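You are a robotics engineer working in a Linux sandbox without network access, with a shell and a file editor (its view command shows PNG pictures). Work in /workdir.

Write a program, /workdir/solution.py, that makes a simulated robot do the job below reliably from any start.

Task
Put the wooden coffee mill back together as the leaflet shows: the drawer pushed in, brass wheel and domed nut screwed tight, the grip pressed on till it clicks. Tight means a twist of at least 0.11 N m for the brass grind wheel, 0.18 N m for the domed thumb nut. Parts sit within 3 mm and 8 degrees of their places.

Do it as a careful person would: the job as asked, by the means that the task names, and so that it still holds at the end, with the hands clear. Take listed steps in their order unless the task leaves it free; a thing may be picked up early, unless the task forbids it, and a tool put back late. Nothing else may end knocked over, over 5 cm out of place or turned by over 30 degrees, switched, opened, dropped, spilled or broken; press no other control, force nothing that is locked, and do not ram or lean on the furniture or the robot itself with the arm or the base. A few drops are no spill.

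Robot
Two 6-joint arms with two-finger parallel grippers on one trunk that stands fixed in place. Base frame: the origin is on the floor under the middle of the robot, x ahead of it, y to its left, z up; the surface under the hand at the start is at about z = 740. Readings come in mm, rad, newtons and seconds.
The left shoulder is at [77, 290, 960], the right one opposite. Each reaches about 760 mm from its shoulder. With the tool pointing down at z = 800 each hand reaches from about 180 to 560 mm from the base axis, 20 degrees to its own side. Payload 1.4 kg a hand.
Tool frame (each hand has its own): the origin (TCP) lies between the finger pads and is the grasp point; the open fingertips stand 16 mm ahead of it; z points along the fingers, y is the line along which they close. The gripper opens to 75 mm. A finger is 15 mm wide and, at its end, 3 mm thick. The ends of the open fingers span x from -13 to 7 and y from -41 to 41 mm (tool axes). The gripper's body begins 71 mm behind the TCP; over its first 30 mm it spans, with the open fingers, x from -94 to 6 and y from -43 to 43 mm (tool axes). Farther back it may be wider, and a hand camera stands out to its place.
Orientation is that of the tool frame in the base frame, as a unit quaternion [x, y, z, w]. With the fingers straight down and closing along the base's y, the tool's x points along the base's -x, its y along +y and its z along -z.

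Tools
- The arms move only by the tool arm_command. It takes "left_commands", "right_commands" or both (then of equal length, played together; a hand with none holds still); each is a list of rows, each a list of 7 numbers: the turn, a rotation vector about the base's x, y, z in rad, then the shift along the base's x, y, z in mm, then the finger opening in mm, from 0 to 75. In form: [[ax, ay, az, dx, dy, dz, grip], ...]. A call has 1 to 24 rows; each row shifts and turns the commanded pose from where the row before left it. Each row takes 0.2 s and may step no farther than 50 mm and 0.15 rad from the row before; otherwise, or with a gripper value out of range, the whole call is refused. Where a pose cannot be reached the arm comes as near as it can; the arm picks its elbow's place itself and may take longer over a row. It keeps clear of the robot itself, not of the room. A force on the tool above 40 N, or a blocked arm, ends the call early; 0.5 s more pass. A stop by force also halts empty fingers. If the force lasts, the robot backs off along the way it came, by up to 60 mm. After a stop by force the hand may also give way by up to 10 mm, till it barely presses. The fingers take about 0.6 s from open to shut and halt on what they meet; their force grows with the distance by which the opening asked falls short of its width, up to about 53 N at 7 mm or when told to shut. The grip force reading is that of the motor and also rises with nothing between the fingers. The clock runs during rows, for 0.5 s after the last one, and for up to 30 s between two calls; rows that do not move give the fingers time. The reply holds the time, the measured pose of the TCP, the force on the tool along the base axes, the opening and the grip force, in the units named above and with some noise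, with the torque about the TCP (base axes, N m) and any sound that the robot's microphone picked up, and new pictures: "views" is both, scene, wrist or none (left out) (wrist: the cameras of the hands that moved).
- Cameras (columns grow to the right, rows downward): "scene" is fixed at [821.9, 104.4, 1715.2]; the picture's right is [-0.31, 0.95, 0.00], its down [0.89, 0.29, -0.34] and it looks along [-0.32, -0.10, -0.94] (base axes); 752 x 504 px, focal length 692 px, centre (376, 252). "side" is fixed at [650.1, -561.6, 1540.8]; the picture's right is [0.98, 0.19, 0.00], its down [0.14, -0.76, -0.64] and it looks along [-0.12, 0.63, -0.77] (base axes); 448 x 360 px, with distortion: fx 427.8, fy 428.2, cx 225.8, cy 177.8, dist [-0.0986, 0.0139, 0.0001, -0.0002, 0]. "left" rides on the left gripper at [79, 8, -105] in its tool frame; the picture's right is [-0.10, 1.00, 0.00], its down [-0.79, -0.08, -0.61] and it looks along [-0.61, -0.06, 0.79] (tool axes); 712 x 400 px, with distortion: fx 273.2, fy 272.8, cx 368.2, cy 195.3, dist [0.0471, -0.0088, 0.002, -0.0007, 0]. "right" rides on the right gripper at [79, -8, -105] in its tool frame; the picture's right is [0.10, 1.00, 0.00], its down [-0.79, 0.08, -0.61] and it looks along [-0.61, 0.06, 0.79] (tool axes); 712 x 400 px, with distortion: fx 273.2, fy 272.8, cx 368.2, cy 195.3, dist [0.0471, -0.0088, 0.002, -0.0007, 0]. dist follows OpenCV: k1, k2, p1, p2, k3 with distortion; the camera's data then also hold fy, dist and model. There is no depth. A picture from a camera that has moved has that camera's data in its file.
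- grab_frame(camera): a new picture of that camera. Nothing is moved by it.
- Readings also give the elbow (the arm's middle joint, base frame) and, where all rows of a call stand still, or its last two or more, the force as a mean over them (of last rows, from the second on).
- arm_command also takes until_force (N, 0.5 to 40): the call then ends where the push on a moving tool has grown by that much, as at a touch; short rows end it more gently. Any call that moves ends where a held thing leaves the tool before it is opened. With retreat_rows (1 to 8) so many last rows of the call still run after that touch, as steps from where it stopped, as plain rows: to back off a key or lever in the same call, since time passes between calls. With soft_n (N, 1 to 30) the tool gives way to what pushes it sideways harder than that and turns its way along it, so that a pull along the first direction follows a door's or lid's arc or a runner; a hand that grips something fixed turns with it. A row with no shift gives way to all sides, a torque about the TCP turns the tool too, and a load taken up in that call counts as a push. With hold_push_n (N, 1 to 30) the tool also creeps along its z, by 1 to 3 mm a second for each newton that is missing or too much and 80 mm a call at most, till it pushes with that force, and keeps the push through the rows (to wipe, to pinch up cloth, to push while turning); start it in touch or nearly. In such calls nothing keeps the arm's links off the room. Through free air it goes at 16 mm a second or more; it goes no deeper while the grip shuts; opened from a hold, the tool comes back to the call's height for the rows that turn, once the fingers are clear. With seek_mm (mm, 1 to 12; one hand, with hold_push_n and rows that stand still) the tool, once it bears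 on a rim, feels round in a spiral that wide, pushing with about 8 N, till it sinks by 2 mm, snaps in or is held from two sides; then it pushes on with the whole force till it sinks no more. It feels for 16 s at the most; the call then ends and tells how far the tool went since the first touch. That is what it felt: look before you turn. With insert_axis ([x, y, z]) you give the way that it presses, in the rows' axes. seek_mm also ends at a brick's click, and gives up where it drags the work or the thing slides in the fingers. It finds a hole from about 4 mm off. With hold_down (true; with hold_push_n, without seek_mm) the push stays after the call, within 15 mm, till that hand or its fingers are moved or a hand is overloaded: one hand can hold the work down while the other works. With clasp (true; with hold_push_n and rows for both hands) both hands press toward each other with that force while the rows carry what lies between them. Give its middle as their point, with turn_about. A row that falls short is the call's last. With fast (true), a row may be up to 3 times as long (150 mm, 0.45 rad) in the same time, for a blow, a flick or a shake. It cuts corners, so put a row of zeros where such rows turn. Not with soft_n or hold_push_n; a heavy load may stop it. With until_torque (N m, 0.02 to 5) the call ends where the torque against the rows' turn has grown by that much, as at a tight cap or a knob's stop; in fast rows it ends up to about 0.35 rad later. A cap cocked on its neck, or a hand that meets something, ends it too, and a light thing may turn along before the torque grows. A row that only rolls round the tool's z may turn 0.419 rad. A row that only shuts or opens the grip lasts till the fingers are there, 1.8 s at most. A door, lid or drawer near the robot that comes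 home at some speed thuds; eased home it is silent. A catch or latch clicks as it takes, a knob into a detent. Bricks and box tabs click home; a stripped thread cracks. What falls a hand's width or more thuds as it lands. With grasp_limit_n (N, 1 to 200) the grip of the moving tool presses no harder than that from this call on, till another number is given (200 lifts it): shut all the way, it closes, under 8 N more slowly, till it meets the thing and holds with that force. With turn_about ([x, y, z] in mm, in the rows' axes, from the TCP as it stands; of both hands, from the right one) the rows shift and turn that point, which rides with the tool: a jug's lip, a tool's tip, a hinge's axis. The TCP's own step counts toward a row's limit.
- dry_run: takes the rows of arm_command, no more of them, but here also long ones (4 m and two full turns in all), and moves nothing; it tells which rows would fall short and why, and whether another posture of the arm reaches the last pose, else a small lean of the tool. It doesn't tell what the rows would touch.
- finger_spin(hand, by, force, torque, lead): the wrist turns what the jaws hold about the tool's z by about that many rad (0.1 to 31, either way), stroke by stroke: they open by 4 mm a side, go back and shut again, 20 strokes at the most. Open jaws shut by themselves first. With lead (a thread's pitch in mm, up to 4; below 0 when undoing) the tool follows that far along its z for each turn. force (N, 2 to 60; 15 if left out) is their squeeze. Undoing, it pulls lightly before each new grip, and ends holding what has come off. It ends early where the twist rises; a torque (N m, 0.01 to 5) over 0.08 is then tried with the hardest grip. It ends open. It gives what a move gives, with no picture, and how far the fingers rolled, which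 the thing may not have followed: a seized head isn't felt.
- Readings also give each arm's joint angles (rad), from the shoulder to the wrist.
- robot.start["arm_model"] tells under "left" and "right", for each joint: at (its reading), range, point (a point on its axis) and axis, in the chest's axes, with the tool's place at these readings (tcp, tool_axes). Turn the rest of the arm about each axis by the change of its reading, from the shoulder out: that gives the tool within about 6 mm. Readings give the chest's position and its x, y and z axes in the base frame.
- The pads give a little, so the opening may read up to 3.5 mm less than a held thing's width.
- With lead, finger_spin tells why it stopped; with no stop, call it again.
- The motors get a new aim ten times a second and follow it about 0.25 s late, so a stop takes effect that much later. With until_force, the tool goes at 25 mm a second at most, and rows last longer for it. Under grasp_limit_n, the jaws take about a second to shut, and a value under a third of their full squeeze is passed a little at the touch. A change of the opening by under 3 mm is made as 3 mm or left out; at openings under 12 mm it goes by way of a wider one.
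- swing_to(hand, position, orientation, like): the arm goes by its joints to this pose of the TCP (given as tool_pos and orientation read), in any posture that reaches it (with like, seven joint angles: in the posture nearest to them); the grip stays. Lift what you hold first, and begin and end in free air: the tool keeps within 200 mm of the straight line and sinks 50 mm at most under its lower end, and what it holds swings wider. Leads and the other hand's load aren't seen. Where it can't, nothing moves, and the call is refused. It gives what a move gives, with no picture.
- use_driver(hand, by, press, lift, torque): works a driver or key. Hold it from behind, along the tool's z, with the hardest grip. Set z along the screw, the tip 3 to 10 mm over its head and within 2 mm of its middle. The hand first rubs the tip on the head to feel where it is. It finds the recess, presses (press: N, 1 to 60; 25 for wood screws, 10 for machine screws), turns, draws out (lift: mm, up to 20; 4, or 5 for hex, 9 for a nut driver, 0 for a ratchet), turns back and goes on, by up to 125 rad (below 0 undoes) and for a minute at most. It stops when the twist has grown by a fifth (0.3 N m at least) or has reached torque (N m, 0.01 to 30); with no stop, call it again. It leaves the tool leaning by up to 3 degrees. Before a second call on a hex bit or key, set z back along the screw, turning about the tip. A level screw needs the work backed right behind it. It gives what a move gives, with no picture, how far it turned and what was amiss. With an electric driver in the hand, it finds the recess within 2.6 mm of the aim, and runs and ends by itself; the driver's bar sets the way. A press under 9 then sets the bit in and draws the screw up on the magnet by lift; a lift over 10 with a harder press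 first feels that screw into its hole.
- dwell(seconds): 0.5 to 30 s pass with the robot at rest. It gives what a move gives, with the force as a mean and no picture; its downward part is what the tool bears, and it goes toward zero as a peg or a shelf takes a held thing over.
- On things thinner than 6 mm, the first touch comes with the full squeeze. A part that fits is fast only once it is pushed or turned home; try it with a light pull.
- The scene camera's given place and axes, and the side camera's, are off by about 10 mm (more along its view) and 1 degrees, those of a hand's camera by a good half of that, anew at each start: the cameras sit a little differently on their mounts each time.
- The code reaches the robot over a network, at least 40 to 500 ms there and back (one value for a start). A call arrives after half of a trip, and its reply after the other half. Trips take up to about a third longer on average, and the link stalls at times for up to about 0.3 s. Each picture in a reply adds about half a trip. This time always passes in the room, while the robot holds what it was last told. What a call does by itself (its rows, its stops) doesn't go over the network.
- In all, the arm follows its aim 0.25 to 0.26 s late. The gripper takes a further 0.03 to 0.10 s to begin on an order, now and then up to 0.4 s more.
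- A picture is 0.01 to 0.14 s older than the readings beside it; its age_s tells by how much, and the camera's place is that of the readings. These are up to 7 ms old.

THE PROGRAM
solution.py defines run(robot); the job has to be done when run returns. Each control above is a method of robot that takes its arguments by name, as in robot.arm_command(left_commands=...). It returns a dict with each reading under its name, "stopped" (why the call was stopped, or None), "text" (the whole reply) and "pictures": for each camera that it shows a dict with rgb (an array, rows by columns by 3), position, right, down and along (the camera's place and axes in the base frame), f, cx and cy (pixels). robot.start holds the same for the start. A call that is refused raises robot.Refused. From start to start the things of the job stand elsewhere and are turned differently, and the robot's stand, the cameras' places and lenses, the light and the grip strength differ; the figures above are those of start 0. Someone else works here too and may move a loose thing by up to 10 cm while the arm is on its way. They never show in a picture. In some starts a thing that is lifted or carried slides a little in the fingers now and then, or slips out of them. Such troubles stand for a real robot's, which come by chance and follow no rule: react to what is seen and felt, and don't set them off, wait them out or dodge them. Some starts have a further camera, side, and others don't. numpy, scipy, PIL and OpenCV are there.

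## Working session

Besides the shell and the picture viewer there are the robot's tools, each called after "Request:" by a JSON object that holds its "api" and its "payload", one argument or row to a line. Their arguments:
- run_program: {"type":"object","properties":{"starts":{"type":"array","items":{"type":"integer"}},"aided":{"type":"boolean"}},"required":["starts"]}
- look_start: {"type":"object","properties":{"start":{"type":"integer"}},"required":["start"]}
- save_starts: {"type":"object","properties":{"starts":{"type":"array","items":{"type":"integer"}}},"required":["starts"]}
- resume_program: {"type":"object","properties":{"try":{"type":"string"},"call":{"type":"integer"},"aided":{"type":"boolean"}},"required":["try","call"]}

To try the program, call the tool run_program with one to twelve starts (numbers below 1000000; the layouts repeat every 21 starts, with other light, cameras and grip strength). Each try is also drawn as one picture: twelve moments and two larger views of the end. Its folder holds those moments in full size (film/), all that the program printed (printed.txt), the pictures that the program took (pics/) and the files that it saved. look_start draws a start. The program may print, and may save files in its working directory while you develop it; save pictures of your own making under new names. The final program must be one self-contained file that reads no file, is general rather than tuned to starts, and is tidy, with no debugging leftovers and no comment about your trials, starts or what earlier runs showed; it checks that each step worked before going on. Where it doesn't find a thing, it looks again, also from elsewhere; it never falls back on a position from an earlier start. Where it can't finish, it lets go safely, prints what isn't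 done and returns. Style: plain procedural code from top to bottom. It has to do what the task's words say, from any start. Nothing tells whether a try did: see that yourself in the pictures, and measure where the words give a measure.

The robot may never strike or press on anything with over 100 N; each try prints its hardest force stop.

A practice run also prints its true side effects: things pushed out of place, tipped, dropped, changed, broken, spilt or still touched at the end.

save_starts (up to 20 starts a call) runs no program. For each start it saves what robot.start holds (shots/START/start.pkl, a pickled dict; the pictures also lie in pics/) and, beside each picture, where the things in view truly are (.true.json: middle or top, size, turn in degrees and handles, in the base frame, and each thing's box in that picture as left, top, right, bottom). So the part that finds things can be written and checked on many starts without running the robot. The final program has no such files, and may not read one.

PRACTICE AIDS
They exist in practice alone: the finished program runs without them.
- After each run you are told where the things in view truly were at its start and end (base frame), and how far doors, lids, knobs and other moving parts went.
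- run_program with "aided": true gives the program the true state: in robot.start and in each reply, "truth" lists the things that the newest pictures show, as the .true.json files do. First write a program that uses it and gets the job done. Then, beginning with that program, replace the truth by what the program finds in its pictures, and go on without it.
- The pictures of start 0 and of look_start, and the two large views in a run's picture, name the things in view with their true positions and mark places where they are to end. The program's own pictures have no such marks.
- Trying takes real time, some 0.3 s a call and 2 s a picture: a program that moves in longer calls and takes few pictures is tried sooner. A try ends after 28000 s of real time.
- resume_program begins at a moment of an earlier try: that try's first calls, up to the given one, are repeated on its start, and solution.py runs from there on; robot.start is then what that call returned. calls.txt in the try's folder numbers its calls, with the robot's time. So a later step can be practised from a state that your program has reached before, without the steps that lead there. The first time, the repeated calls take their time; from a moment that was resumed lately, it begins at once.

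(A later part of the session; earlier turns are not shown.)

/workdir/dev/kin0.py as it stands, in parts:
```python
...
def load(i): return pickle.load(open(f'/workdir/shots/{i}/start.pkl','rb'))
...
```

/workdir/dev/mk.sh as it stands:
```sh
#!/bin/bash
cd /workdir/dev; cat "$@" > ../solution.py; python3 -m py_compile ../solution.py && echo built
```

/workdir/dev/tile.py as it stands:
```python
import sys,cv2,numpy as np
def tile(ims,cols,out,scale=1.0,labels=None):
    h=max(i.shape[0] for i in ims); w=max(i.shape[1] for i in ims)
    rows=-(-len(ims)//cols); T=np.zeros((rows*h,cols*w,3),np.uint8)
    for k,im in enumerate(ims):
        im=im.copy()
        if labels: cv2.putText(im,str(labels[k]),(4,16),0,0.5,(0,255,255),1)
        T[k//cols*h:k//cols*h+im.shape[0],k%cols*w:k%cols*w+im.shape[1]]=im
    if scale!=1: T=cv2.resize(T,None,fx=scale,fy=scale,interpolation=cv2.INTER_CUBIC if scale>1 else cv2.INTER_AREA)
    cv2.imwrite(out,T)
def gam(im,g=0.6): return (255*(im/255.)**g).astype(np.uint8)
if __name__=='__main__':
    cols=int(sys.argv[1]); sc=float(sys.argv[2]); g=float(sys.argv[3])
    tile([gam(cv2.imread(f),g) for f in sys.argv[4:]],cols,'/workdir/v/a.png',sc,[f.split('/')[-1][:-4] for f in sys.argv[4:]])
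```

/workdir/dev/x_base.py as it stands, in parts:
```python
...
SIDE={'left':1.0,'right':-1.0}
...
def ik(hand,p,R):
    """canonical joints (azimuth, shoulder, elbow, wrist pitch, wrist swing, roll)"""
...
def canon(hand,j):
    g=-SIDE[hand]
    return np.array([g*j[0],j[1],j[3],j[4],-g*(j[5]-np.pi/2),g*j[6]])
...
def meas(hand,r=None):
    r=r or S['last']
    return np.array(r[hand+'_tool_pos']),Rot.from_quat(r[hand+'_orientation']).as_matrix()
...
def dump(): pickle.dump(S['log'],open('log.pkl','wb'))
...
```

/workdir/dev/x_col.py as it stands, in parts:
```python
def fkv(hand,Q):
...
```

Request:
{"api": "run_program", "payload": {
  "starts": [3,7],
  "aided": true
}}

```text
start 3: the program ran to its end; ended at 198 s after 205 calls; force stops 0; side effects: none; picture: runs/005_start3/film.png
truly, at the start (base frame, mm): table mill box middle [500.0, -14.0, 835.0], turned 84.0 degrees; cone burr middle [608.0, -64.0, 753.0], turned 64.0 degrees; ring burr middle [473.0, -151.0, 750.0], turned 81.0 degrees; white sleeve middle [514.0, -216.0, 751.0], turned 65.0 degrees; green hopper middle [440.0, -246.0, 764.0], turned 99.0 degrees; red lock ring middle [519.0, 233.0, 744.0], turned 82.0 degrees; black crank middle [564.0, 133.0, 751.0], turned 102.0 degrees; grounds tray middle [743.0, -79.0, 759.0], turned 8.0 degrees; brass grind wheel middle [404.0, 91.0, 746.0], turned 96.0 degrees; domed thumb nut middle [624.0, 44.0, 751.0], turned 70.0 degrees; wooden crank grip middle [502.0, 105.0, 759.0], turned 50.0 degrees; leaflet middle [261.0, -620.0, 873.0], turned 90.0 degrees; blue clock rim middle [490.0, -415.0, 749.0], turned 90.0 degrees; tide clock case middle [515.0, -620.0, 760.0], turned 90.0 degrees; deck board middle [380.0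, 730.0, 747.0], turned 180.0 degrees
truly, at the end (base frame, mm): table mill box middle [500.0, -14.0, 835.0], turned 84.0 degrees; cone burr middle [608.0, -64.0, 753.0], turned 64.0 degrees; ring burr middle [473.0, -151.0, 750.0], turned 81.0 degrees; white sleeve middle [514.0, -216.0, 751.0], turned 65.0 degrees; green hopper middle [440.0, -246.0, 764.0], turned 99.0 degrees; red lock ring middle [519.0, 233.0, 744.0], turned 82.0 degrees; black crank middle [564.0, 133.0, 751.0], turned 102.0 degrees; grounds tray middle [743.0, -79.0, 759.0], turned 8.0 degrees; brass grind wheel middle [404.0, 91.0, 746.0], turned 96.0 degrees; domed thumb nut middle [624.0, 44.0, 751.0], turned 70.0 degrees; wooden crank grip middle [502.0, 105.0, 759.0], turned 50.0 degrees; blue clock rim middle [490.0, -415.0, 749.0], turned 90.0 degrees; red clock hand middle [633.0, -393.0, 746.0], turned 160.0 degrees; clock cell middle [644.0, -485.0, 755.0], turned 90.0 degrees; cell cradle middle [645.0, -485.0, 747.0], turned 90.0 degrees; tide clock case middle [515.0, -620.0, 760.0], turned 90.0 degrees

start 7: the program crashed; ended at 0 s after 1 calls; force stops 0; side effects: none; picture: runs/005_start7/film.png
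truly, at the start (base frame, mm): table mill box middle [471.0, -4.0, 835.0], turned 103.0 degrees; cone burr middle [550.0, -126.0, 753.0], turned 72.0 degrees; ring burr middle [470.0, -129.0, 750.0], turned 121.0 degrees; white sleeve middle [584.0, -198.0, 751.0], turned 61.0 degrees; green hopper middle [434.0, -252.0, 764.0], turned 94.0 degrees; red lock ring middle [405.0, 160.0, 744.0], turned 79.0 degrees; black crank middle [510.0, 205.0, 751.0], turned 122.0 degrees; grounds tray middle [688.0, -62.0, 759.0], turned 10.0 degrees; brass grind wheel middle [410.0, 109.0, 746.0], turned 76.0 degrees; domed thumb nut middle [622.0, 51.0, 751.0], turned 111.0 degrees; wooden crank grip middle [517.0, 122.0, 759.0], turned 70.0 degrees; leaflet middle [261.0, -620.0, 873.0], turned 90.0 degrees; leaflet middle [269.0, 3.0, 873.0], turned 91.0 degrees; blue clock rim middle [490.0, -415.0, 749.0], turned 90.0 degrees; tide clock case middle [515.0, -620.0, 760.0], turned 90.0 degrees; clock cell middle [644.0, -485.0, 755.0], turned 90.0 degrees
truly, at the end (base frame, mm): table mill box middle [471.0, -4.0, 835.0], turned 103.0 degrees; cone burr middle [550.0, -126.0, 753.0], turned 72.0 degrees; ring burr middle [470.0, -129.0, 750.0], turned 121.0 degrees; white sleeve middle [584.0, -198.0, 751.0], turned 61.0 degrees; green hopper middle [434.0, -252.0, 764.0], turned 94.0 degrees; red lock ring middle [405.0, 160.0, 744.0], turned 79.0 degrees; black crank middle [510.0, 205.0, 751.0], turned 122.0 degrees; grounds tray middle [688.0, -62.0, 759.0], turned 10.0 degrees; brass grind wheel middle [410.0, 109.0, 746.0], turned 76.0 degrees; domed thumb nut middle [622.0, 51.0, 751.0], turned 111.0 degrees; wooden crank grip middle [517.0, 122.0, 759.0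], turned 70.0 degrees; leaflet middle [261.0, -620.0, 873.0], turned 90.0 degrees; leaflet middle [269.0, 3.0, 873.0], turned 91.0 degrees; blue clock rim middle [490.0, -415.0, 749.0], turned 90.0 degrees; tide clock case middle [515.0, -620.0, 760.0], turned 90.0 degrees; clock cell middle [644.0, -485.0, 755.0], turned 90.0 degrees
Traceback (most recent call last):
  File "solution.py", line 174, in run
    for h in SIDE: line(h,S['cmd'][h][0]+[10,0,55])
                   ~~~~^^^^^^^^^^^^^^^^^^^^^^^^^^^^
  File "solution.py", line 70, in line
    return send(hand,[(p0+(p-p0)*k/n,Rot.from_rotvec(w*k/n).as_matrix()@R0) for k in range(1,n+1)],**kw)
  File "solution.py", line 63, in send
    r=call('arm_command',**{hand+'_commands':rows[i:i+24]},**kw)
  File "solution.py", line 52, in call
    r=getattr(S['robot'],name)(**kw)
Refused: 75.1 is not a number from 0 to 75
```

```bash
ls /workdir/runs
```

```text
002_start0
003_start3
004_start3
005_start3
005_start7
```

```bash
cd /workdir/dev; sed -i "s/S\['grip'\]={h:robot.start\[h+'_finger_gap'\] for h in SIDE}/S['grip']={h:min(75.0,max(0.0,robot.start[h+'_finger_gap'])) for h in SIDE}/" x_base.py; grep -n "min(75" x_base.py; ./mk.sh x_base.py x_col.py e3.py; cd ../runs/005_start3/pics; python3 /workdir/dev/tile.py 4 0.5 0.8 $(ls 0*_left.png | tail -n +2 | head -26 | awk 'NR%2') $(ls *_right.png | tail -n +2 | head -26 | awk 'NR%4==1' | head -7)
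```

```text
50:    S['cmd']={h:meas(h) for h in SIDE}; S['grip']={h:min(75.0,max(0.0,robot.start[h+'_finger_gap'])) for h in SIDE}
built
```

View /workdir/v/a.png

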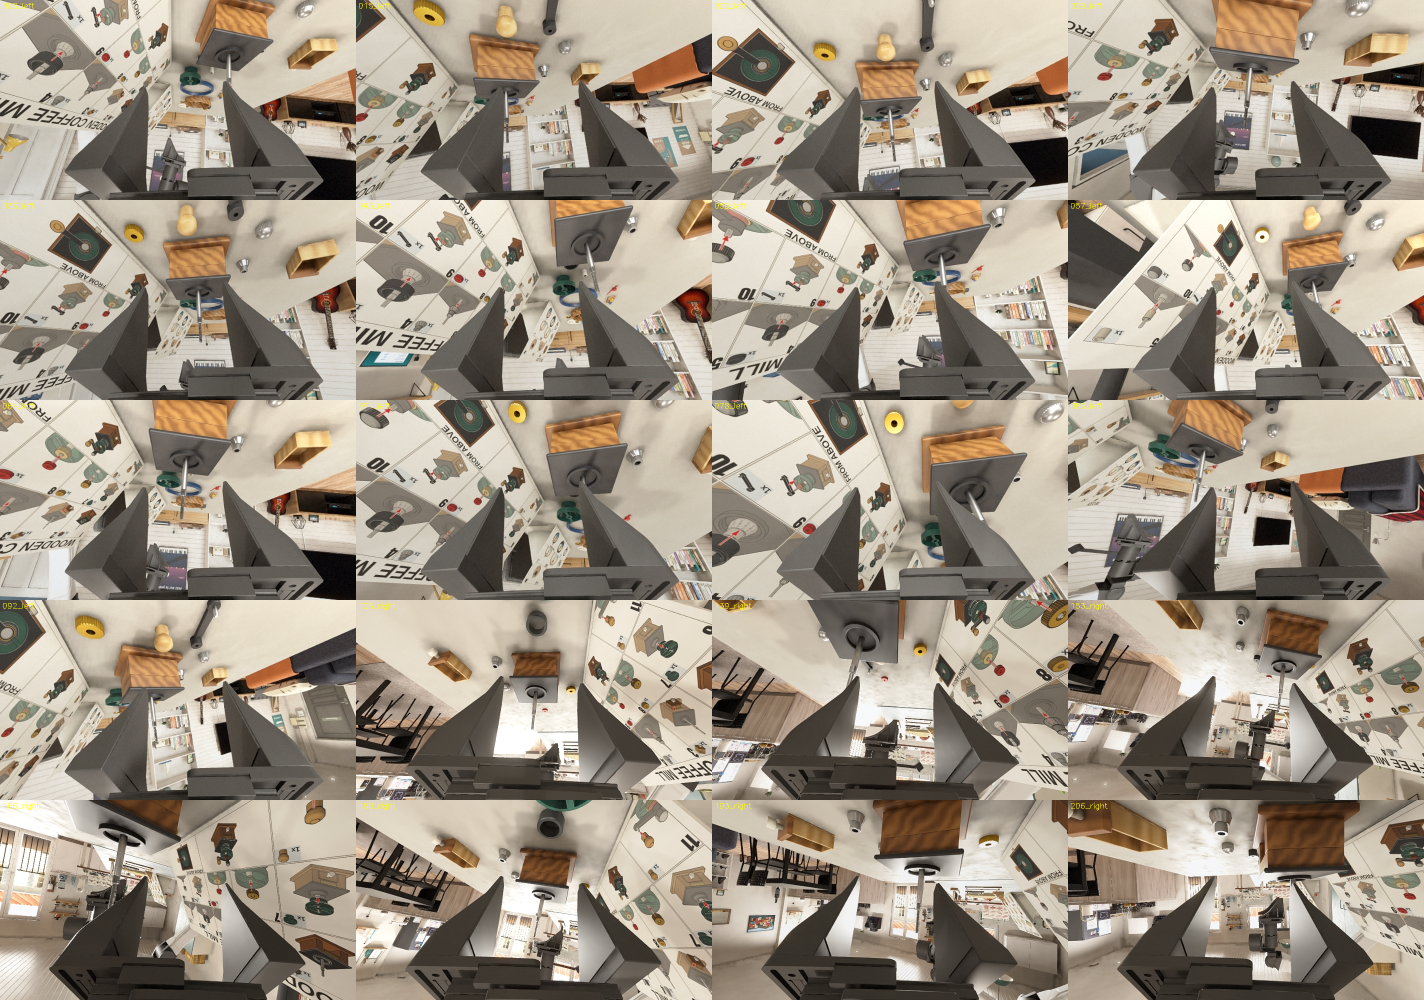

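Request:
{"api": "run_program", "payload": {
  "starts": [7,1,8],
  "aided": true
}}

```text
start 7: the program ran to its end; ended at 177 s after 205 calls; force stops 0; side effects: none; picture: runs/006_start7/film.png
truly, at the start (base frame, mm): table mill box middle [471.0, -4.0, 835.0], turned 103.0 degrees; cone burr middle [550.0, -126.0, 753.0], turned 72.0 degrees; ring burr middle [470.0, -129.0, 750.0], turned 121.0 degrees; white sleeve middle [584.0, -198.0, 751.0], turned 61.0 degrees; green hopper middle [434.0, -252.0, 764.0], turned 94.0 degrees; red lock ring middle [405.0, 160.0, 744.0], turned 79.0 degrees; black crank middle [510.0, 205.0, 751.0], turned 122.0 degrees; grounds tray middle [688.0, -62.0, 759.0], turned 10.0 degrees; brass grind wheel middle [410.0, 109.0, 746.0], turned 76.0 degrees; domed thumb nut middle [622.0, 51.0, 751.0], turned 111.0 degrees; wooden crank grip middle [517.0, 122.0, 759.0], turned 70.0 degrees; leaflet middle [261.0, -620.0, 873.0], turned 90.0 degrees; leaflet middle [269.0, 3.0, 873.0], turned 91.0 degrees; blue clock rim middle [490.0, -415.0, 749.0], turned 90.0 degrees; tide clock case middle [515.0, -620.0, 760.0], turned 90.0 degrees; clock cell middle [644.0, -485.0, 755.0], turned 90.0 degrees
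truly, at the end (base frame, mm): table mill box middle [471.0, -4.0, 835.0], turned 103.0 degrees; cone burr middle [550.0, -126.0, 753.0], turned 72.0 degrees; ring burr middle [470.0, -129.0, 750.0], turned 121.0 degrees; white sleeve middle [584.0, -198.0, 751.0], turned 61.0 degrees; green hopper middle [434.0, -252.0, 764.0], turned 94.0 degrees; red lock ring middle [405.0, 160.0, 744.0], turned 79.0 degrees; black crank middle [510.0, 205.0, 751.0], turned 122.0 degrees; grounds tray middle [688.0, -62.0, 759.0], turned 10.0 degrees; brass grind wheel middle [410.0, 109.0, 746.0], turned 76.0 degrees; domed thumb nut middle [622.0, 51.0, 751.0], turned 111.0 degrees; wooden crank grip middle [517.0, 122.0, 759.0], turned 70.0 degrees; blue clock rim middle [490.0, -415.0, 749.0], turned 90.0 degrees; red clock hand middle [634.0, -393.0, 746.0], turned 160.0 degrees; clock cell middle [644.0, -485.0, 755.0], turned 90.0 degrees; cell cradle middle [645.0, -485.0, 747.0], turned 90.0 degrees; tide clock case middle [515.0, -620.0, 760.0], turned 90.0 degrees

start 1: the program ran to its end; ended at 197 s after 205 calls; force stops 0; side effects: none; picture: runs/006_start1/film.png
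truly, at the start (base frame, mm): table mill box middle [524.0, -15.0, 835.0], turned 87.0 degrees; cone burr middle [518.0, -150.0, 753.0], turned 118.0 degrees; ring burr middle [438.0, -157.0, 750.0], turned 74.0 degrees; white sleeve middle [528.0, -219.0, 751.0], turned 88.0 degrees; green hopper middle [437.0, -252.0, 764.0], turned 90.0 degrees; red lock ring middle [446.0, 145.0, 744.0], turned 80.0 degrees; black crank middle [547.0, 153.0, 751.0], turned 66.0 degrees; grounds tray middle [655.0, -159.0, 759.0], turned 21.0 degrees; brass grind wheel middle [458.0, 93.0, 746.0], turned 105.0 degrees; domed thumb nut middle [679.0, 117.0, 751.0], turned 68.0 degrees; wooden crank grip middle [734.0, 121.0, 759.0], turned 99.0 degrees; leaflet middle [261.0, -620.0, 873.0], turned 90.0 degrees; blue clock rim middle [490.0, -415.0, 749.0], turned 90.0 degrees; deck board middle [380.0, 730.0, 747.0], turned 180.0 degrees; tide clock case middle [515.0, -620.0, 760.0], turned 90.0 degrees
truly, at the end (base frame, mm): table mill box middle [524.0, -15.0, 835.0], turned 87.0 degrees; cone burr middle [518.0, -150.0, 753.0], turned 118.0 degrees; ring burr middle [438.0, -157.0, 750.0], turned 74.0 degrees; white sleeve middle [528.0, -219.0, 751.0], turned 88.0 degrees; green hopper middle [437.0, -252.0, 764.0], turned 90.0 degrees; red lock ring middle [446.0, 145.0, 744.0], turned 80.0 degrees; black crank middle [547.0, 153.0, 751.0], turned 66.0 degrees; grounds tray middle [655.0, -159.0, 759.0], turned 21.0 degrees; brass grind wheel middle [458.0, 93.0, 746.0], turned 105.0 degrees; domed thumb nut middle [679.0, 117.0, 751.0], turned 68.0 degrees; wooden crank grip middle [734.0, 121.0, 759.0], turned 99.0 degrees; blue clock rim middle [490.0, -415.0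, 749.0], turned 90.0 degrees; red clock hand middle [633.0, -393.0, 746.0], turned 160.0 degrees; clock cell middle [644.0, -485.0, 755.0], turned 90.0 degrees; cell cradle middle [645.0, -485.0, 747.0], turned 90.0 degrees; tide clock case middle [515.0, -620.0, 760.0], turned 90.0 degrees

start 8: the program ran to its end; ended at 204 s after 205 calls; force stops 0; side effects: none; picture: runs/006_start8/film.png
truly, at the start (base frame, mm): table mill box middle [500.0, -17.0, 835.0], turned 100.0 degrees; cone burr middle [529.0, -148.0, 753.0], turned 98.0 degrees; ring burr middle [430.0, -129.0, 750.0], turned 88.0 degrees; white sleeve middle [559.0, -245.0, 751.0], turned 108.0 degrees; green hopper middle [461.0, -235.0, 764.0], turned 81.0 degrees; red lock ring middle [492.0, 211.0, 744.0], turned 86.0 degrees; black crank middle [546.0, 149.0, 751.0], turned 74.0 degrees; grounds tray middle [694.0, -115.0, 759.0], turned -14.0 degrees; brass grind wheel middle [423.0, 137.0, 746.0], turned 83.0 degrees; domed thumb nut middle [655.0, 151.0, 751.0], turned 104.0 degrees; wooden crank grip middle [612.0, 253.0, 759.0], turned 116.0 degrees; leaflet middle [261.0, -620.0, 873.0], turned 90.0 degrees; blue clock rim middle [490.0, -415.0, 749.0], turned 90.0 degrees; deck board middle [380.0, 730.0, 747.0], turned 180.0 degrees; tide clock case middle [515.0, -620.0, 760.0], turned 90.0 degrees; clock cell middle [644.0, -485.0, 755.0], turned 90.0 degrees
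truly, at the end (base frame, mm): table mill box middle [500.0, -17.0, 835.0], turned 100.0 degrees; cone burr middle [529.0, -148.0, 753.0], turned 98.0 degrees; ring burr middle [430.0, -129.0, 750.0], turned 88.0 degrees; white sleeve middle [559.0, -245.0, 751.0], turned 108.0 degrees; green hopper middle [461.0, -235.0, 764.0], turned 81.0 degrees; red lock ring middle [492.0, 211.0, 744.0], turned 86.0 degrees; black crank middle [546.0, 149.0, 751.0], turned 74.0 degrees; grounds tray middle [694.0, -115.0, 759.0], turned -14.0 degrees; brass grind wheel middle [423.0, 137.0, 746.0], turned 83.0 degrees; domed thumb nut middle [655.0, 151.0, 751.0], turned 104.0 degrees; wooden crank grip middle [612.0, 253.0, 759.0], turned 116.0 degrees; blue clock rim middle [490.0, -415.0, 749.0], turned 90.0 degrees; red clock hand middle [633.0, -393.0, 746.0], turned 160.0 degrees; clock cell middle [644.0, -485.0, 755.0], turned 90.0 degrees; cell cradle middle [645.0, -485.0, 747.0], turned 90.0 degrees; tide clock case middle [515.0, -620.0, 760.0], turned 90.0 degrees
```

```bash
cd /workdir/dev; cat > ba.py <<'E'
from x_base import *
import sys
from scipy import sparse
from scipy.sparse.csgraph import connected_components
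def KD(p):
    return np.array([[p['f'],0,p['cx']],[0,p.get('fy',p['f']),p['cy']],[0,0,1]]),np.array(p.get('dist',np.zeros(5)),float)
def camR(p):
    R=np.column_stack([p['right'],p['down'],p['along']]); U,_,V=np.linalg.svd(R); return U@V
def skew(v):
    o=np.zeros(len(v)); return np.stack([np.stack([o,-v[:,2],v[:,1]],1),np.stack([v[:,2],o,-v[:,0]],1),np.stack([-v[:,1],v[:,0],o],1)],1)
def feats(views):
    sift=cv2.SIFT_create(2500,contrastThreshold=0.02); F=[]
    masks={}
    for h in SIDE:
        G=np.array([cv2.cvtColor(v['pic']['rgb'],cv2.COLOR_RGB2GRAY) for v in views if v['cam']==h])
        m=(np.percentile(G,80,axis=0)<130).astype(np.uint8); m[:140]=0; m[330:,150:600]=1
        masks[h]=1-cv2.dilate(m,np.ones((9,9),np.uint8))
    for v in views:
        g=cv2.cvtColor(v['pic']['rgb'],cv2.COLOR_RGB2GRAY)
        sift=cv2.SIFT_create(2500,3,0.02,10,1.6,enable_precise_upscale=True)
        k,d=sift.detectAndCompute(g,masks[v['cam']])
        pts=np.array([x.pt for x in k]); K,D=KD(v['pic'])
        d=np.sqrt(d/d.sum(1,keepdims=True))
        n=cv2.undistortPointsIter((pts+0.5)[:,None],K,D,None,None,(3,30,1e-9))[:,0]
        F.append((n,d))
    return F
def tracks(views,F):
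    off=np.r_[0,np.cumsum([len(f[0]) for f in F])]; E=[]
    Rs=[camR(v['pic']) for v in views]
    for i in range(len(views)):
        for j in range(i):
            s=F[i][1]@F[j][1].T; b=s.argmax(1); top=-np.partition(-s,1,axis=1)[:,:2]
            d=np.sqrt(np.maximum(2-2*top,0)); ok=(d[:,0]<0.75*d[:,1])&(s.argmax(0)[b]==np.arange(len(b)))
            a=np.where(ok)[0]; b=b[ok]
            if len(a)<15: continue
            M,inl=cv2.findEssentialMat(F[i][0][a],F[j][0][b],np.eye(3),cv2.USAC_MAGSAC,0.999,0.8/273)
            if M is None or inl.sum()<14: continue
            inl=inl[:,0]>0; E+=list(zip(off[i]+a[inl],off[j]+b[inl]))
    E=np.array(E); n,lab=connected_components(sparse.coo_matrix((np.ones(len(E)),(E[:,0],E[:,1])),shape=(off[-1],)*2),directed=False)
    vi=np.repeat(np.arange(len(views)),np.diff(off)); xy=np.vstack([f[0] for f in F])
    cnt=np.bincount(lab); uniq=np.bincount(np.unique(np.c_[lab,vi],axis=0)[:,0],minlength=n)
    good=(cnt>=3)&(cnt==uniq); k=good[lab]
    return vi[k],np.unique(lab[k],return_inverse=True)[1],xy[k]
def tri(C,R,vi,pi,xy):
    d=np.einsum('nij,nj->ni',R[vi],np.c_[xy,np.ones(len(xy))]); d/=np.linalg.norm(d,axis=1,keepdims=True)
    A=np.eye(3)-d[:,:,None]*d[:,None,:]; n=pi.max()+1
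    H=np.zeros((n,3,3)); g=np.zeros((n,3)); np.add.at(H,pi,A); np.add.at(g,pi,np.einsum('nij,nj->ni',A,C[vi]))
    return d,np.linalg.solve(H+1e-9*np.eye(3),g[...,None])[...,0]
def bundle(views,vi,pi,xy):
    C0=np.array([v['pic']['position'] for v in views]); R0=np.array([camR(v['pic']) for v in views]); C=C0.copy(); R=R0.copy()
    n=pi.max()+1; m=len(views); O=np.array([480,0,900.])
    d,X=tri(C,R,vi,pi,xy)
    dm=np.zeros((n,3)); np.add.at(dm,pi,d); cm=np.zeros((n,3)); np.add.at(cm,pi,C[vi]); cm/=np.bincount(pi)[:,None]; dm/=np.linalg.norm(dm,axis=1,keepdims=True)
    dep=((X-cm)*dm).sum(1); dep=np.where(dep<80,2000,np.minimum(dep,3000))
    P=np.c_[dm*dep[:,None]+cm-O,np.full(n,300.)]; P/=np.linalg.norm(P,axis=1,keepdims=True)
    for it in range(60):
        sc=max(0.5,30*0.85**it)
        T=np.linalg.svd(P[:,None,:])[2][:,1:].transpose(0,2,1)
        w=P[pi,3]/300; Y=P[pi,:3]-w[:,None]*(C[vi]-O); Z=np.einsum('nji,nj->ni',R[vi],Y)
        z=np.maximum(Z[:,2],1e-3); r=(Z[:,:2]/z[:,None]-xy)*273
        Jp=np.zeros((len(r),2,3)); Jp[:,0,0]=Jp[:,1,1]=273/z; Jp[:,:,2]=-273*Z[:,:2]/z[:,None]**2
        JY=Jp@R[vi].transpose(0,2,1)
        Jc=np.concatenate([-JY*w[:,None,None],JY@skew(Y)],2)
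        Jx=np.concatenate([JY,-JY@(C[vi]-O)[:,:,None]/300],2)@T[pi]
        e=np.linalg.norm(r,axis=1); W=1/(1+(e/sc)**2)**(1 if it<40 else 2)*(Z[:,2]>1e-3)/0.3**2
        U=np.zeros((m,6,6)); np.add.at(U,vi,np.einsum('n,nai,naj->nij',W,Jc,Jc)); gc=np.zeros((m,6)); np.add.at(gc,vi,np.einsum('n,nai,na->ni',W,Jc,r))
        V=np.zeros((n,3,3)); np.add.at(V,pi,np.einsum('n,nai,naj->nij',W,Jx,Jx)); gp=np.zeros((n,3)); np.add.at(gp,pi,np.einsum('n,nai,na->ni',W,Jx,r))
        B=np.zeros((n,m,6,3)); B[pi,vi]=np.einsum('n,nai,naj->nij',W,Jc,Jx); B=B.reshape(n,m*6,3)
        Vi=np.linalg.inv(V+np.eye(3)*(1e-4*np.trace(V,axis1=1,axis2=2)[:,None,None]*(it<45)+1))
        BV=B@Vi; from scipy.linalg import block_diag
        Hd=block_diag(*U)-BV.transpose(1,0,2).reshape(m*6,-1)@B.transpose(1,0,2).reshape(m*6,-1).T; g=gc.ravel()-np.einsum('nij,nj->i',BV,gp)
        pr=np.tile([1/10**2]*3+[1/0.06**2]*3,m); dev=np.c_[C-C0,Rot.from_matrix(R@R0.transpose(0,2,1)).as_rotvec()].ravel()
        dx=-np.linalg.solve(Hd+np.diag(pr),g+pr*dev); dp=-np.einsum('nij,nj->ni',Vi,gp+np.einsum('nij,i->nj',B,dx))
        dx=dx.reshape(m,6); C+=dx[:,:3]; R=Rot.from_rotvec(dx[:,3:]).as_matrix()@R
        dp*=np.minimum(1,0.2/np.maximum(np.linalg.norm(dp,axis=1,keepdims=True),1e-9)); P+=np.einsum('nij,nj->ni',T,dp); P/=np.linalg.norm(P,axis=1,keepdims=True)
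    print('median err',np.median(e),'inl',(e<1).mean(),'per view',np.bincount(vi[e<1],minlength=m))
    return C,R,Hd
if __name__=='__main__':
    for run in sys.argv[1:]:
        L=pickle.load(open(f'/workdir/runs/{run}/log.pkl','rb')); views=[v for v in L if v['tag']=='cal']
        t=time.time(); F=feats(views); vi,pi,xy=tracks(views,F); print(run,len(vi),pi.max(),time.time()-t)
        C,R,H=bundle(views,vi,pi,xy); print(time.time()-t)
        pickle.dump((C,R,H),open(f'/workdir/runs/{run}/ba.pkl','wb'))
E
python3 ba.py 005_start3 006_start7 006_start1 006_start8
```

```text
005_start3 17654 3246 22.84511661529541
median err 0.20875625783252902 inl 0.8460405573807636 per view [361 423 449 446 323 363 345 438 422 462 362 289 476 278 270 444 414 365 394 204 268 437 223 367 391 300 273 279 264 272 210 146 145 121 276 287 185 113 175
 297 189 222 222 219 215 152 157 268 252 192 127 164]
27.476149559020996
006_start7 18697 3369 26.217760801315308
median err 0.21716933801046473 inl 0.8299727228967214 per view [336 357 350 369 215 324 338 390 311 375 300 247 199 280 341 217 283 390 409 384 273 309 376 350 312 276 159 306 384 281 305 388 296 430 391 376 256 232 192
 261 328 403 265 387 180 160 372 184 117 154 239 161]
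31.230441331863403
006_start1 17630 3295 27.457231760025024
median err 0.20483207094303924 inl 0.8635847986386841 per view [271 294 272 298 266 173 207 246 329 213 145  89 124 173 145 254 258 304 271  60 274 254 254 268 223 156 392 538 547 299 378 253 316 444 420 568 323 672 540
 142 341 277 447 281 455 166 356 416 383 180  76 194]
32.44084668159485
006_start8 18436 3446 36.68487048149109
median err 0.20573364066021563 inl 0.8446517682794532 per view [225 317 350 337 237 251 279 283 298 303 212 203 311 189 175 370 308 255 292 139 184 389 199 318 320 229 432 443 470 511 348 165 248 205 407 385 276 168 287
 439 243 310 396 319 281 277 353 466 416 321 198 235]
42.7274227142334
```

```bash
cd /workdir/dev; cat > kfit.py <<'E'
from ba import *
exec(open('x_col.py').read())
from scipy.optimize import least_squares
def getdata(run):
    L=pickle.load(open(f'/workdir/runs/{run}/log.pkl','rb')); views=[v for v in L if v['tag']=='cal']
    C,R,H=pickle.load(open(f'/workdir/runs/{run}/ba.pkl','rb'))
    Q=np.array([ik(v['cam'],*meas(v['cam'],v['read'])) for v in views])
    Qj=np.array([canon(v['cam'],v['read'][v['cam']+'_joint angles']) for v in views])
    # tool pose from camera pose (4 digits)
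    out={}
    for h in SIDE:
        k=[i for i,v in enumerate(views) if v['cam']==h]
        Rt=[meas(h,views[i]['read'])[1].T@camR(views[i]['pic']) for i in k]; Rm=Rot.from_matrix(Rt).mean().as_matrix()
        t=np.mean([meas(h,views[i]['read'])[1].T@(views[i]['pic']['position']-meas(h,views[i]['read'])[0]) for i in k],0)
        out[h]=(np.array(k),t,Rm)
        for i in k:
            Rt=camR(views[i]['pic'])@Rm.T; Q[i]=ik(h,views[i]['pic']['position']-Rt@t,Rt)
    Qc=np.array([ik(v['cam'],*v['cmd']) for v in views])
    return views,Q,Qc,C,R,H,out
def grav(h,Q):
    def U(Q):
        p,R,(Sh,E,F,J,W,M,N)=fkv(h,Q)
        return 9.81e-3*(1.47*(Sh+E)[:,2]/2+0.98*(0.5*F+0.5*J)[:,2]+0.47*(J+W)[:,2]/2+0.4*(W+35*R[:,:,2])[:,2]+0.7*(W+85*R[:,:,2]+5*R[:,:,0])[:,2])
    return -np.stack([(U(Q+1e-4*np.eye(6)[j])-U(Q-1e-4*np.eye(6)[j]))/2e-4 for j in range(6)],1)
def fit(run,use,verbose=False):
    views,Q,Qc,C,R,H,out=getdata(run); m=len(views)
    w,V=np.linalg.eigh(H); Lh=(V*np.sqrt(np.maximum(w,0))).T
    Hs=np.linalg.inv(np.linalg.inv(H+np.diag(np.tile([1/50**2]*3+[1/.3**2]*3,m)))+np.diag(np.tile([.1**2]*3+[.0004**2]*3,m))); Lh=np.linalg.cholesky(Hs).T
    G={h:grav(h,Q[out[h][0]]) for h in SIDE}
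    names=[('off',6,0.05),('mt',3,8),('mr',3,0.015),('sag',6,0.01),('bl',6,0.01),('fr',6,1.0),('base',3,3),('baser',2,.01),('scale',6,0.02),('dh',4,2)]
    names=[x for x in names if x[0] in use+['off','mt','mr']]
    sig=np.concatenate([[s]*n for _,n,s in names]*2); N=len(sig)//2
    def unpack(x):
        o={};i=0
        for nm,n,_ in names: o[nm]=x[i:i+n]; i+=n
        return o
    def model(x):
        Cm=np.zeros((m,3)); Rm=np.zeros((m,3,3))
        for ih,h in enumerate(SIDE):
            P=unpack(x[ih*N:ih*N+N]); k,t,Rc=out[h]; q=Q[k]+P['off']
            if 'sag' in P: q=q+P['sag']*G[h]
            if 'bl' in P: q=q+P['bl']*np.tanh(G[h]/0.05)
            if 'fr' in P: q=q+P['fr']*(Qc[k]-Q[k]-np.mean(Qc[k]-Q[k],0))
            if 'scale' in P: q=q+P['scale']*(Q[k]-Q[k].mean(0))
            p,Rt,(Sh,E,F,J,W,M,_)=fkv(h,q)
            if 'dh' in P: p=p+P['dh'][0]*(E-Sh)/264+P['dh'][1]*(J-E)/252+P['dh'][2]*(W-J)/74
            if 'baser' in P:
                B=Rot.from_rotvec([*P['baser'],0]).as_matrix(); b=np.array([60,300*SIDE[h],920]); p=(p-b)@B.T+b; Rt=B@Rt
            if 'base' in P: p=p+P['base']
            Cm[k]=p+Rt@(t+P['mt']); Rm[k]=Rt@Rot.from_rotvec(P['mr']).as_matrix()@Rc
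        return Cm,Rm
    def dev(x):
        Cm,Rm=model(x[7:]); Gm=Rot.from_rotvec(x[3:6]).as_matrix(); O=np.array([480,0,900])
        return np.c_[(Cm-O)@Gm.T*(1+x[6])+O+x[:3]-C,Rot.from_matrix(Gm@Rm@R.transpose(0,2,1)).as_rotvec()]
    s=least_squares(lambda x:np.r_[Lh@dev(x).ravel(),x[7:]/sig,x[:7]*1e-3],np.zeros(7+2*N),x_scale=np.r_[1,1,1,.01,.01,.01,.01,sig])
    d=dev(s.x); print(run,use,'cost %.0f'%(2*s.cost),'rms mm',np.sqrt((d[:,:3]**2).mean(0)),'deg',np.degrees(np.sqrt((d[:,3:]**2).mean(0))))
    if verbose:
        for ih,h in enumerate(SIDE):
            P=unpack(s.x[7+ih*N:7+ih*N+N]); print('  ',h,{k:(np.round(np.degrees(v),2) if k in('off','mr','sag','bl','baser') else np.round(v,3)).tolist() for k,v in P.items()})
    return s.x,d,model(s.x[7:]),dev
if __name__=='__main__':
    for run in sys.argv[1:]:
        for use in ([],['sag'],['sag','bl'],['sag','fr'],['sag','scale'],['sag','base','baser'],['sag','dh']):
            fit(run,use,verbose=use in([],['sag'],['sag','bl']))
E
python3 kfit.py 005_start3 006_start7
```

```text
005_start3 [] cost 2983 rms mm [ 32.27 158.1   40.52] deg [0.14 0.12 0.11]
   left {'off': [2.26, 1.05, -0.69, 4.99, -0.83, 1.7], 'mt': [-1.528, 1.608, 7.62], 'mr': [0.34, -0.19, 0.11]}
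   right {'off': [1.94, 0.33, -0.04, -1.01, -0.14, 0.18], 'mt': [-4.778, -1.4, 2.54], 'mr': [-0.2, -0.2, 0.06]}
005_start3 ['sag'] cost 2033 rms mm [ 28.02 136.98  35.22] deg [0.18 0.24 0.11]
   left {'off': [2.42, 0.5, -1.06, 5.1, -0.86, 1.76], 'mt': [-1.728, 1.529, 10.177], 'mr': [0.51, -0.57, 0.12], 'sag': [0.0, 0.04, 0.09, 0.45, 0.67, -0.05]}
   right {'off': [1.81, -0.36, 0.1, -0.77, -0.23, 0.09], 'mt': [-5.245, -1.12, 4.359], 'mr': [-0.31, -0.38, 0.04], 'sag': [-0.0, 0.05, -0.01, 0.4, 0.22, 0.56]}
005_start3 ['sag', 'bl'] cost 1872 rms mm [ 27.21 133.08  34.2 ] deg [0.17 0.27 0.11]
   left {'off': [2.42, 0.51, -0.72, 4.96, -1.05, 1.77], 'mt': [-1.737, 1.621, 10.251], 'mr': [0.52, -0.59, 0.12], 'sag': [0.0, 0.03, 0.05, 0.4, 0.59, -0.0], 'bl': [-0.0, 0.02, -0.03, 0.13, 0.25, -0.03]}
   right {'off': [1.83, -0.35, 0.53, -0.83, -0.25, 0.1], 'mt': [-5.223, -1.107, 4.385], 'mr': [-0.29, -0.4, 0.04], 'sag': [-0.0, 0.05, -0.08, 0.36, 0.25, 0.01], 'bl': [-0.0, -0.01, 0.02, 0.06, -0.03, 0.28]}
005_start3 ['sag', 'fr'] cost 1375 rms mm [ 22.46 109.61  28.22] deg [0.2  0.51 0.07]
005_start3 ['sag', 'scale'] cost 1883 rms mm [ 27.74 135.65  34.92] deg [0.21 0.17 0.08]
005_start3 ['sag', 'base', 'baser'] cost 1845 rms mm [ 25.   121.83  31.36] deg [0.06 0.18 0.12]
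005_start3 ['sag', 'dh'] cost 1902 rms mm [ 24.97 121.82  31.41] deg [0.22 0.17 0.12]
006_start7 [] cost 2793 rms mm [ 41.78 188.22  49.83] deg [0.11 0.11 0.11]
   left {'off': [2.79, 1.14, -0.86, 4.13, -1.01, -1.88], 'mt': [0.56, 5.66, -2.855], 'mr': [-0.44, 0.6, -0.31]}
   right {'off': [1.86, 0.09, -0.24, -2.02, 1.6, -2.92], 'mt': [0.363, 0.137, 3.913], 'mr': [0.2, -0.12, -0.27]}
006_start7 ['sag'] cost 2274 rms mm [ 39.21 176.74  46.78] deg [0.08 0.09 0.11]
   left {'off': [2.86, 0.74, -2.07, 3.97, -1.11, -1.88], 'mt': [0.016, 5.703, -0.741], 'mr': [-0.38, 0.44, -0.31], 'sag': [-0.0, 0.03, 0.3, 0.05, 0.56, -0.25]}
   right {'off': [1.83, -0.44, -0.21, -2.07, 1.53, -2.98], 'mt': [0.084, 0.249, 5.14], 'mr': [0.12, -0.26, -0.27], 'sag': [0.0, 0.05, 0.04, 0.27, 0.18, -0.1]}
006_start7 ['sag', 'bl'] cost 2170 rms mm [ 38.88 175.33  46.4 ] deg [0.08 0.09 0.11]
   left {'off': [2.85, 0.68, -1.27, 3.91, -1.35, -1.87], 'mt': [-0.099, 5.821, -0.683], 'mr': [-0.37, 0.38, -0.31], 'sag': [0.0, 0.03, 0.18, -0.01, 0.51, -0.0], 'bl': [0.0, 0.03, -0.05, 0.09, 0.3, -0.05]}
   right {'off': [1.85, -0.45, 0.02, -2.08, 1.78, -2.96], 'mt': [0.127, 0.212, 5.084], 'mr': [0.13, -0.24, -0.27], 'sag': [-0.0, 0.05, 0.0, 0.24, 0.1, -0.0], 'bl': [0.0, -0.02, 0.0, 0.02, 0.27, -0.07]}
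006_start7 ['sag', 'fr'] cost 1687 rms mm [ 34.8  156.71  41.58] deg [0.11 0.11 0.09]
006_start7 ['sag', 'scale'] cost 2064 rms mm [ 37.09 166.86  44.31] deg [0.11 0.09 0.11]
006_start7 ['sag', 'base', 'baser'] cost 2057 rms mm [ 34.14 153.73  40.66] deg [0.04 0.05 0.1 ]
006_start7 ['sag', 'dh'] cost 2163 rms mm [ 35.63 160.14  42.56] deg [0.09 0.11 0.12]
```

```bash
cd /workdir/dev; python3 - <<'E'
s=open('kfit.py').read()
s=s.replace("np.c_[(Cm-O)@Gm.T*(1+x[6])+O+x[:3]-C,","np.c_[(Cm-O)@Gm.T+x[:3]-(C-O)*(1+x[6]),")
open('kfit.py','w').write(s)
E
python3 kfit.py 005_start3 006_start7 | cut -c1-330
```

```text
005_start3 [] cost 4691 rms mm [19.2   5.48  9.19] deg [1.97 3.55 4.29]
   left {'off': [2.5, 1.04, -0.38, 4.84, -0.87, 1.74], 'mt': [-1.2, 1.596, 8.651], 'mr': [0.33, -0.17, 0.12]}
   right {'off': [1.83, 0.38, 0.14, -1.28, -0.08, 0.14], 'mt': [-4.966, -0.969, 3.212], 'mr': [-0.23, -0.25, 0.04]}
005_start3 ['sag'] cost 3144 rms mm [16.64  3.77  8.74] deg [1.66 3.99 3.55]
   left {'off': [2.58, 0.64, -0.92, 4.98, -0.88, 1.73], 'mt': [-1.173, 1.5, 10.774], 'mr': [0.43, -0.51, 0.12], 'sag': [0.0, 0.04, 0.07, 0.45, 0.74, 0.16]}
   right {'off': [1.86, -0.45, 0.75, -1.2, -0.22, 0.03], 'mt': [-5.283, -0.662, 4.513], 'mr': [-0.37, -0.42, 0.03], 'sag': [0.0, 0.07, -0.09, 0.48, 0.14, 0.47]}
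005_start3 ['sag', 'bl'] cost 2864 rms mm [16.65  3.89  9.85] deg [1.9  4.17 3.53]
   left {'off': [2.59, 0.66, -0.67, 4.83, -1.23, 1.74], 'mt': [-1.171, 1.543, 10.895], 'mr': [0.43, -0.55, 0.12], 'sag': [0.0, 0.04, 0.05, 0.37, 0.6, 0.0], 'bl': [-0.0, 0.03, -0.03, 0.15, 0.43, 0.07]}
   right {'off': [1.88, -0.39, 0.94, -1.27, -0.29, 0.03], 'mt': [-5.223, -0.686, 4.617], 'mr': [-0.36, -0.44, 0.03], 'sag': [0.0, 0.07, -0.12, 0.42, 0.21, 0.01], 'bl': [-0.0, -0.02, 0.04, 0.05, -0.09, 0.22]}
005_start3 ['sag', 'fr'] cost 1991 rms mm [13.63  2.83  4.11] deg [0.27 3.92 2.88]
005_start3 ['sag', 'scale'] cost 2857 rms mm [12.31  3.93 13.59] deg [2.76 4.62 2.46]
005_start3 ['sag', 'base', 'baser'] cost 2646 rms mm [16.72  4.29  3.87] deg [0.86 1.02 3.78]
005_start3 ['sag', 'dh'] cost 2654 rms mm [17.4   6.56 21.88] deg [4.77 2.87 3.84]
006_start7 [] cost 5339 rms mm [20.04  8.33 18.21] deg [3.97 4.75 4.67]
   left {'off': [3.14, 0.96, -0.32, 3.98, -1.11, -1.88], 'mt': [0.033, 6.226, -1.458], 'mr': [-0.48, 0.55, -0.32]}
   right {'off': [1.59, 0.21, 0.03, -2.58, 1.69, -2.95], 'mt': [0.153, 0.626, 4.744], 'mr': [0.19, -0.18, -0.28]}
006_start7 ['sag'] cost 4124 rms mm [15.43  4.8   7.04] deg [1.25 4.75 3.59]
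   left {'off': [3.17, 0.54, -1.3, 4.03, -1.23, -1.89], 'mt': [-0.04, 6.109, 0.594], 'mr': [-0.37, 0.28, -0.32], 'sag': [-0.0, 0.04, 0.19, 0.27, 0.86, 0.15]}
   right {'off': [1.66, -0.57, 0.19, -2.5, 1.57, -2.97], 'mt': [-0.128, 0.612, 5.634], 'mr': [0.1, -0.29, -0.28], 'sag': [-0.0, 0.06, 0.01, 0.33, 0.09, -0.04]}
006_start7 ['sag', 'bl'] cost 3901 rms mm [15.15  4.56  6.52] deg [1.06 4.95 3.51]
   left {'off': [3.16, 0.54, -0.8, 3.92, -1.48, -1.88], 'mt': [-0.119, 6.106, 0.688], 'mr': [-0.38, 0.22, -0.32], 'sag': [0.0, 0.04, 0.13, 0.11, 0.79, 0.01], 'bl': [-0.0, 0.02, -0.03, 0.11, 0.31, 0.17]}
   right {'off': [1.68, -0.55, 0.3, -2.53, 1.86, -2.96], 'mt': [-0.026, 0.642, 5.631], 'mr': [0.1, -0.27, -0.28], 'sag': [0.0, 0.06, -0.01, 0.3, -0.01, -0.0], 'bl': [0.0, -0.02, 0.01, 0.01, 0.33, -0.02]}
006_start7 ['sag', 'fr'] cost 2718 rms mm [15.08  4.87  7.75] deg [1.57 3.83 3.5 ]
006_start7 ['sag', 'scale'] cost 3687 rms mm [13.29  4.41  6.92] deg [1.39 3.79 3.11]
006_start7 ['sag', 'base', 'baser'] cost 3407 rms mm [13.98  5.02  9.46] deg [2.14 1.61 3.18]
006_start7 ['sag', 'dh'] cost 3749 rms mm [17.77  5.94  9.03] deg [1.97 1.89 4.12]
```

```bash
cd /workdir/dev; python3 - <<'E'
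s=open('kfit.py').read()
s=s.replace("np.tile([1/50**2]*3+[1/.3**2]*3,m)","np.tile([1/1.5**2]*3+[1/.01**2]*3,m)")
open('kfit.py','w').write(s)
E
python3 kfit.py 005_start3 006_start7 | cut -c1-330
```

```text
005_start3 [] cost 4866 rms mm [0.45 0.69 0.58] deg [0.08 0.11 0.14]
   left {'off': [2.56, 1.17, -0.51, 4.86, -0.86, 1.74], 'mt': [-1.176, 1.554, 8.564], 'mr': [0.31, -0.16, 0.12]}
   right {'off': [1.9, 0.38, -0.0, -1.15, -0.09, 0.12], 'mt': [-4.931, -1.055, 3.244], 'mr': [-0.23, -0.27, 0.04]}
005_start3 ['sag'] cost 3212 rms mm [0.43 0.65 0.32] deg [0.06 0.09 0.13]
   left {'off': [2.55, 0.78, -0.97, 4.92, -0.88, 1.77], 'mt': [-1.284, 1.551, 10.529], 'mr': [0.45, -0.49, 0.12], 'sag': [0.0, 0.03, 0.09, 0.39, 0.75, 0.02]}
   right {'off': [1.78, -0.45, 0.61, -1.1, -0.23, 0.07], 'mt': [-5.315, -0.749, 4.582], 'mr': [-0.36, -0.44, 0.03], 'sag': [-0.0, 0.07, -0.08, 0.49, 0.08, 0.52]}
005_start3 ['sag', 'bl'] cost 2944 rms mm [0.41 0.64 0.32] deg [0.05 0.09 0.13]
   left {'off': [2.56, 0.79, -0.72, 4.75, -1.15, 1.79], 'mt': [-1.34, 1.606, 10.628], 'mr': [0.46, -0.53, 0.12], 'sag': [0.0, 0.03, 0.07, 0.32, 0.63, 0.0], 'bl': [0.0, 0.03, -0.03, 0.15, 0.35, -0.01]}
   right {'off': [1.79, -0.38, 0.77, -1.17, -0.3, 0.07], 'mt': [-5.254, -0.756, 4.687], 'mr': [-0.35, -0.46, 0.03], 'sag': [0.0, 0.06, -0.11, 0.43, 0.14, 0.01], 'bl': [0.0, -0.02, 0.03, 0.05, -0.08, 0.24]}
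005_start3 ['sag', 'fr'] cost 2039 rms mm [0.39 0.52 0.27] deg [0.05 0.06 0.11]
005_start3 ['sag', 'scale'] cost 2907 rms mm [0.36 0.61 0.29] deg [0.05 0.08 0.1 ]
005_start3 ['sag', 'base', 'baser'] cost 2682 rms mm [0.32 0.61 0.29] deg [0.04 0.06 0.09]
005_start3 ['sag', 'dh'] cost 2766 rms mm [0.33 0.59 0.27] deg [0.04 0.06 0.09]
006_start7 [] cost 5808 rms mm [0.75 0.86 0.74] deg [0.22 0.29 0.33]
   left {'off': [3.27, 1.19, -0.55, 4.05, -1.09, -1.85], 'mt': [-0.109, 5.953, -1.505], 'mr': [-0.47, 0.58, -0.31]}
   right {'off': [1.7, 0.12, -0.12, -2.35, 1.73, -2.96], 'mt': [0.196, 0.33, 4.963], 'mr': [0.19, -0.2, -0.27]}
006_start7 ['sag'] cost 4320 rms mm [0.63 0.84 0.51] deg [0.19 0.26 0.29]
   left {'off': [3.21, 0.78, -1.63, 4.04, -1.26, -1.84], 'mt': [-0.122, 6.05, 0.327], 'mr': [-0.37, 0.34, -0.32], 'sag': [0.0, 0.03, 0.23, 0.18, 0.9, -0.04]}
   right {'off': [1.64, -0.68, 0.17, -2.36, 1.55, -3.0], 'mt': [-0.245, 0.41, 5.85], 'mr': [0.08, -0.32, -0.28], 'sag': [-0.0, 0.07, -0.01, 0.37, 0.05, -0.1]}
006_start7 ['sag', 'bl'] cost 4096 rms mm [0.61 0.83 0.49] deg [0.19 0.24 0.29]
   left {'off': [3.21, 0.77, -1.14, 3.92, -1.34, -1.83], 'mt': [-0.275, 6.052, 0.416], 'mr': [-0.36, 0.28, -0.31], 'sag': [0.0, 0.03, 0.17, 0.02, 0.86, 0.0], 'bl': [0.0, 0.03, -0.05, 0.12, 0.14, 0.04]}
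   right {'off': [1.63, -0.64, 0.25, -2.4, 1.81, -2.99], 'mt': [-0.164, 0.439, 5.854], 'mr': [0.07, -0.31, -0.28], 'sag': [-0.0, 0.07, -0.02, 0.35, -0.05, -0.0], 'bl': [-0.0, -0.03, 0.01, 0.01, 0.3, -0.04]}
006_start7 ['sag', 'fr'] cost 2829 rms mm [0.53 0.65 0.46] deg [0.17 0.19 0.25]
006_start7 ['sag', 'scale'] cost 3770 rms mm [0.49 0.79 0.41] deg [0.16 0.18 0.21]
006_start7 ['sag', 'base', 'baser'] cost 3432 rms mm [0.25 0.73 0.22] deg [0.03 0.05 0.1 ]
006_start7 ['sag', 'dh'] cost 3814 rms mm [0.41 0.79 0.38] deg [0.16 0.15 0.17]
```

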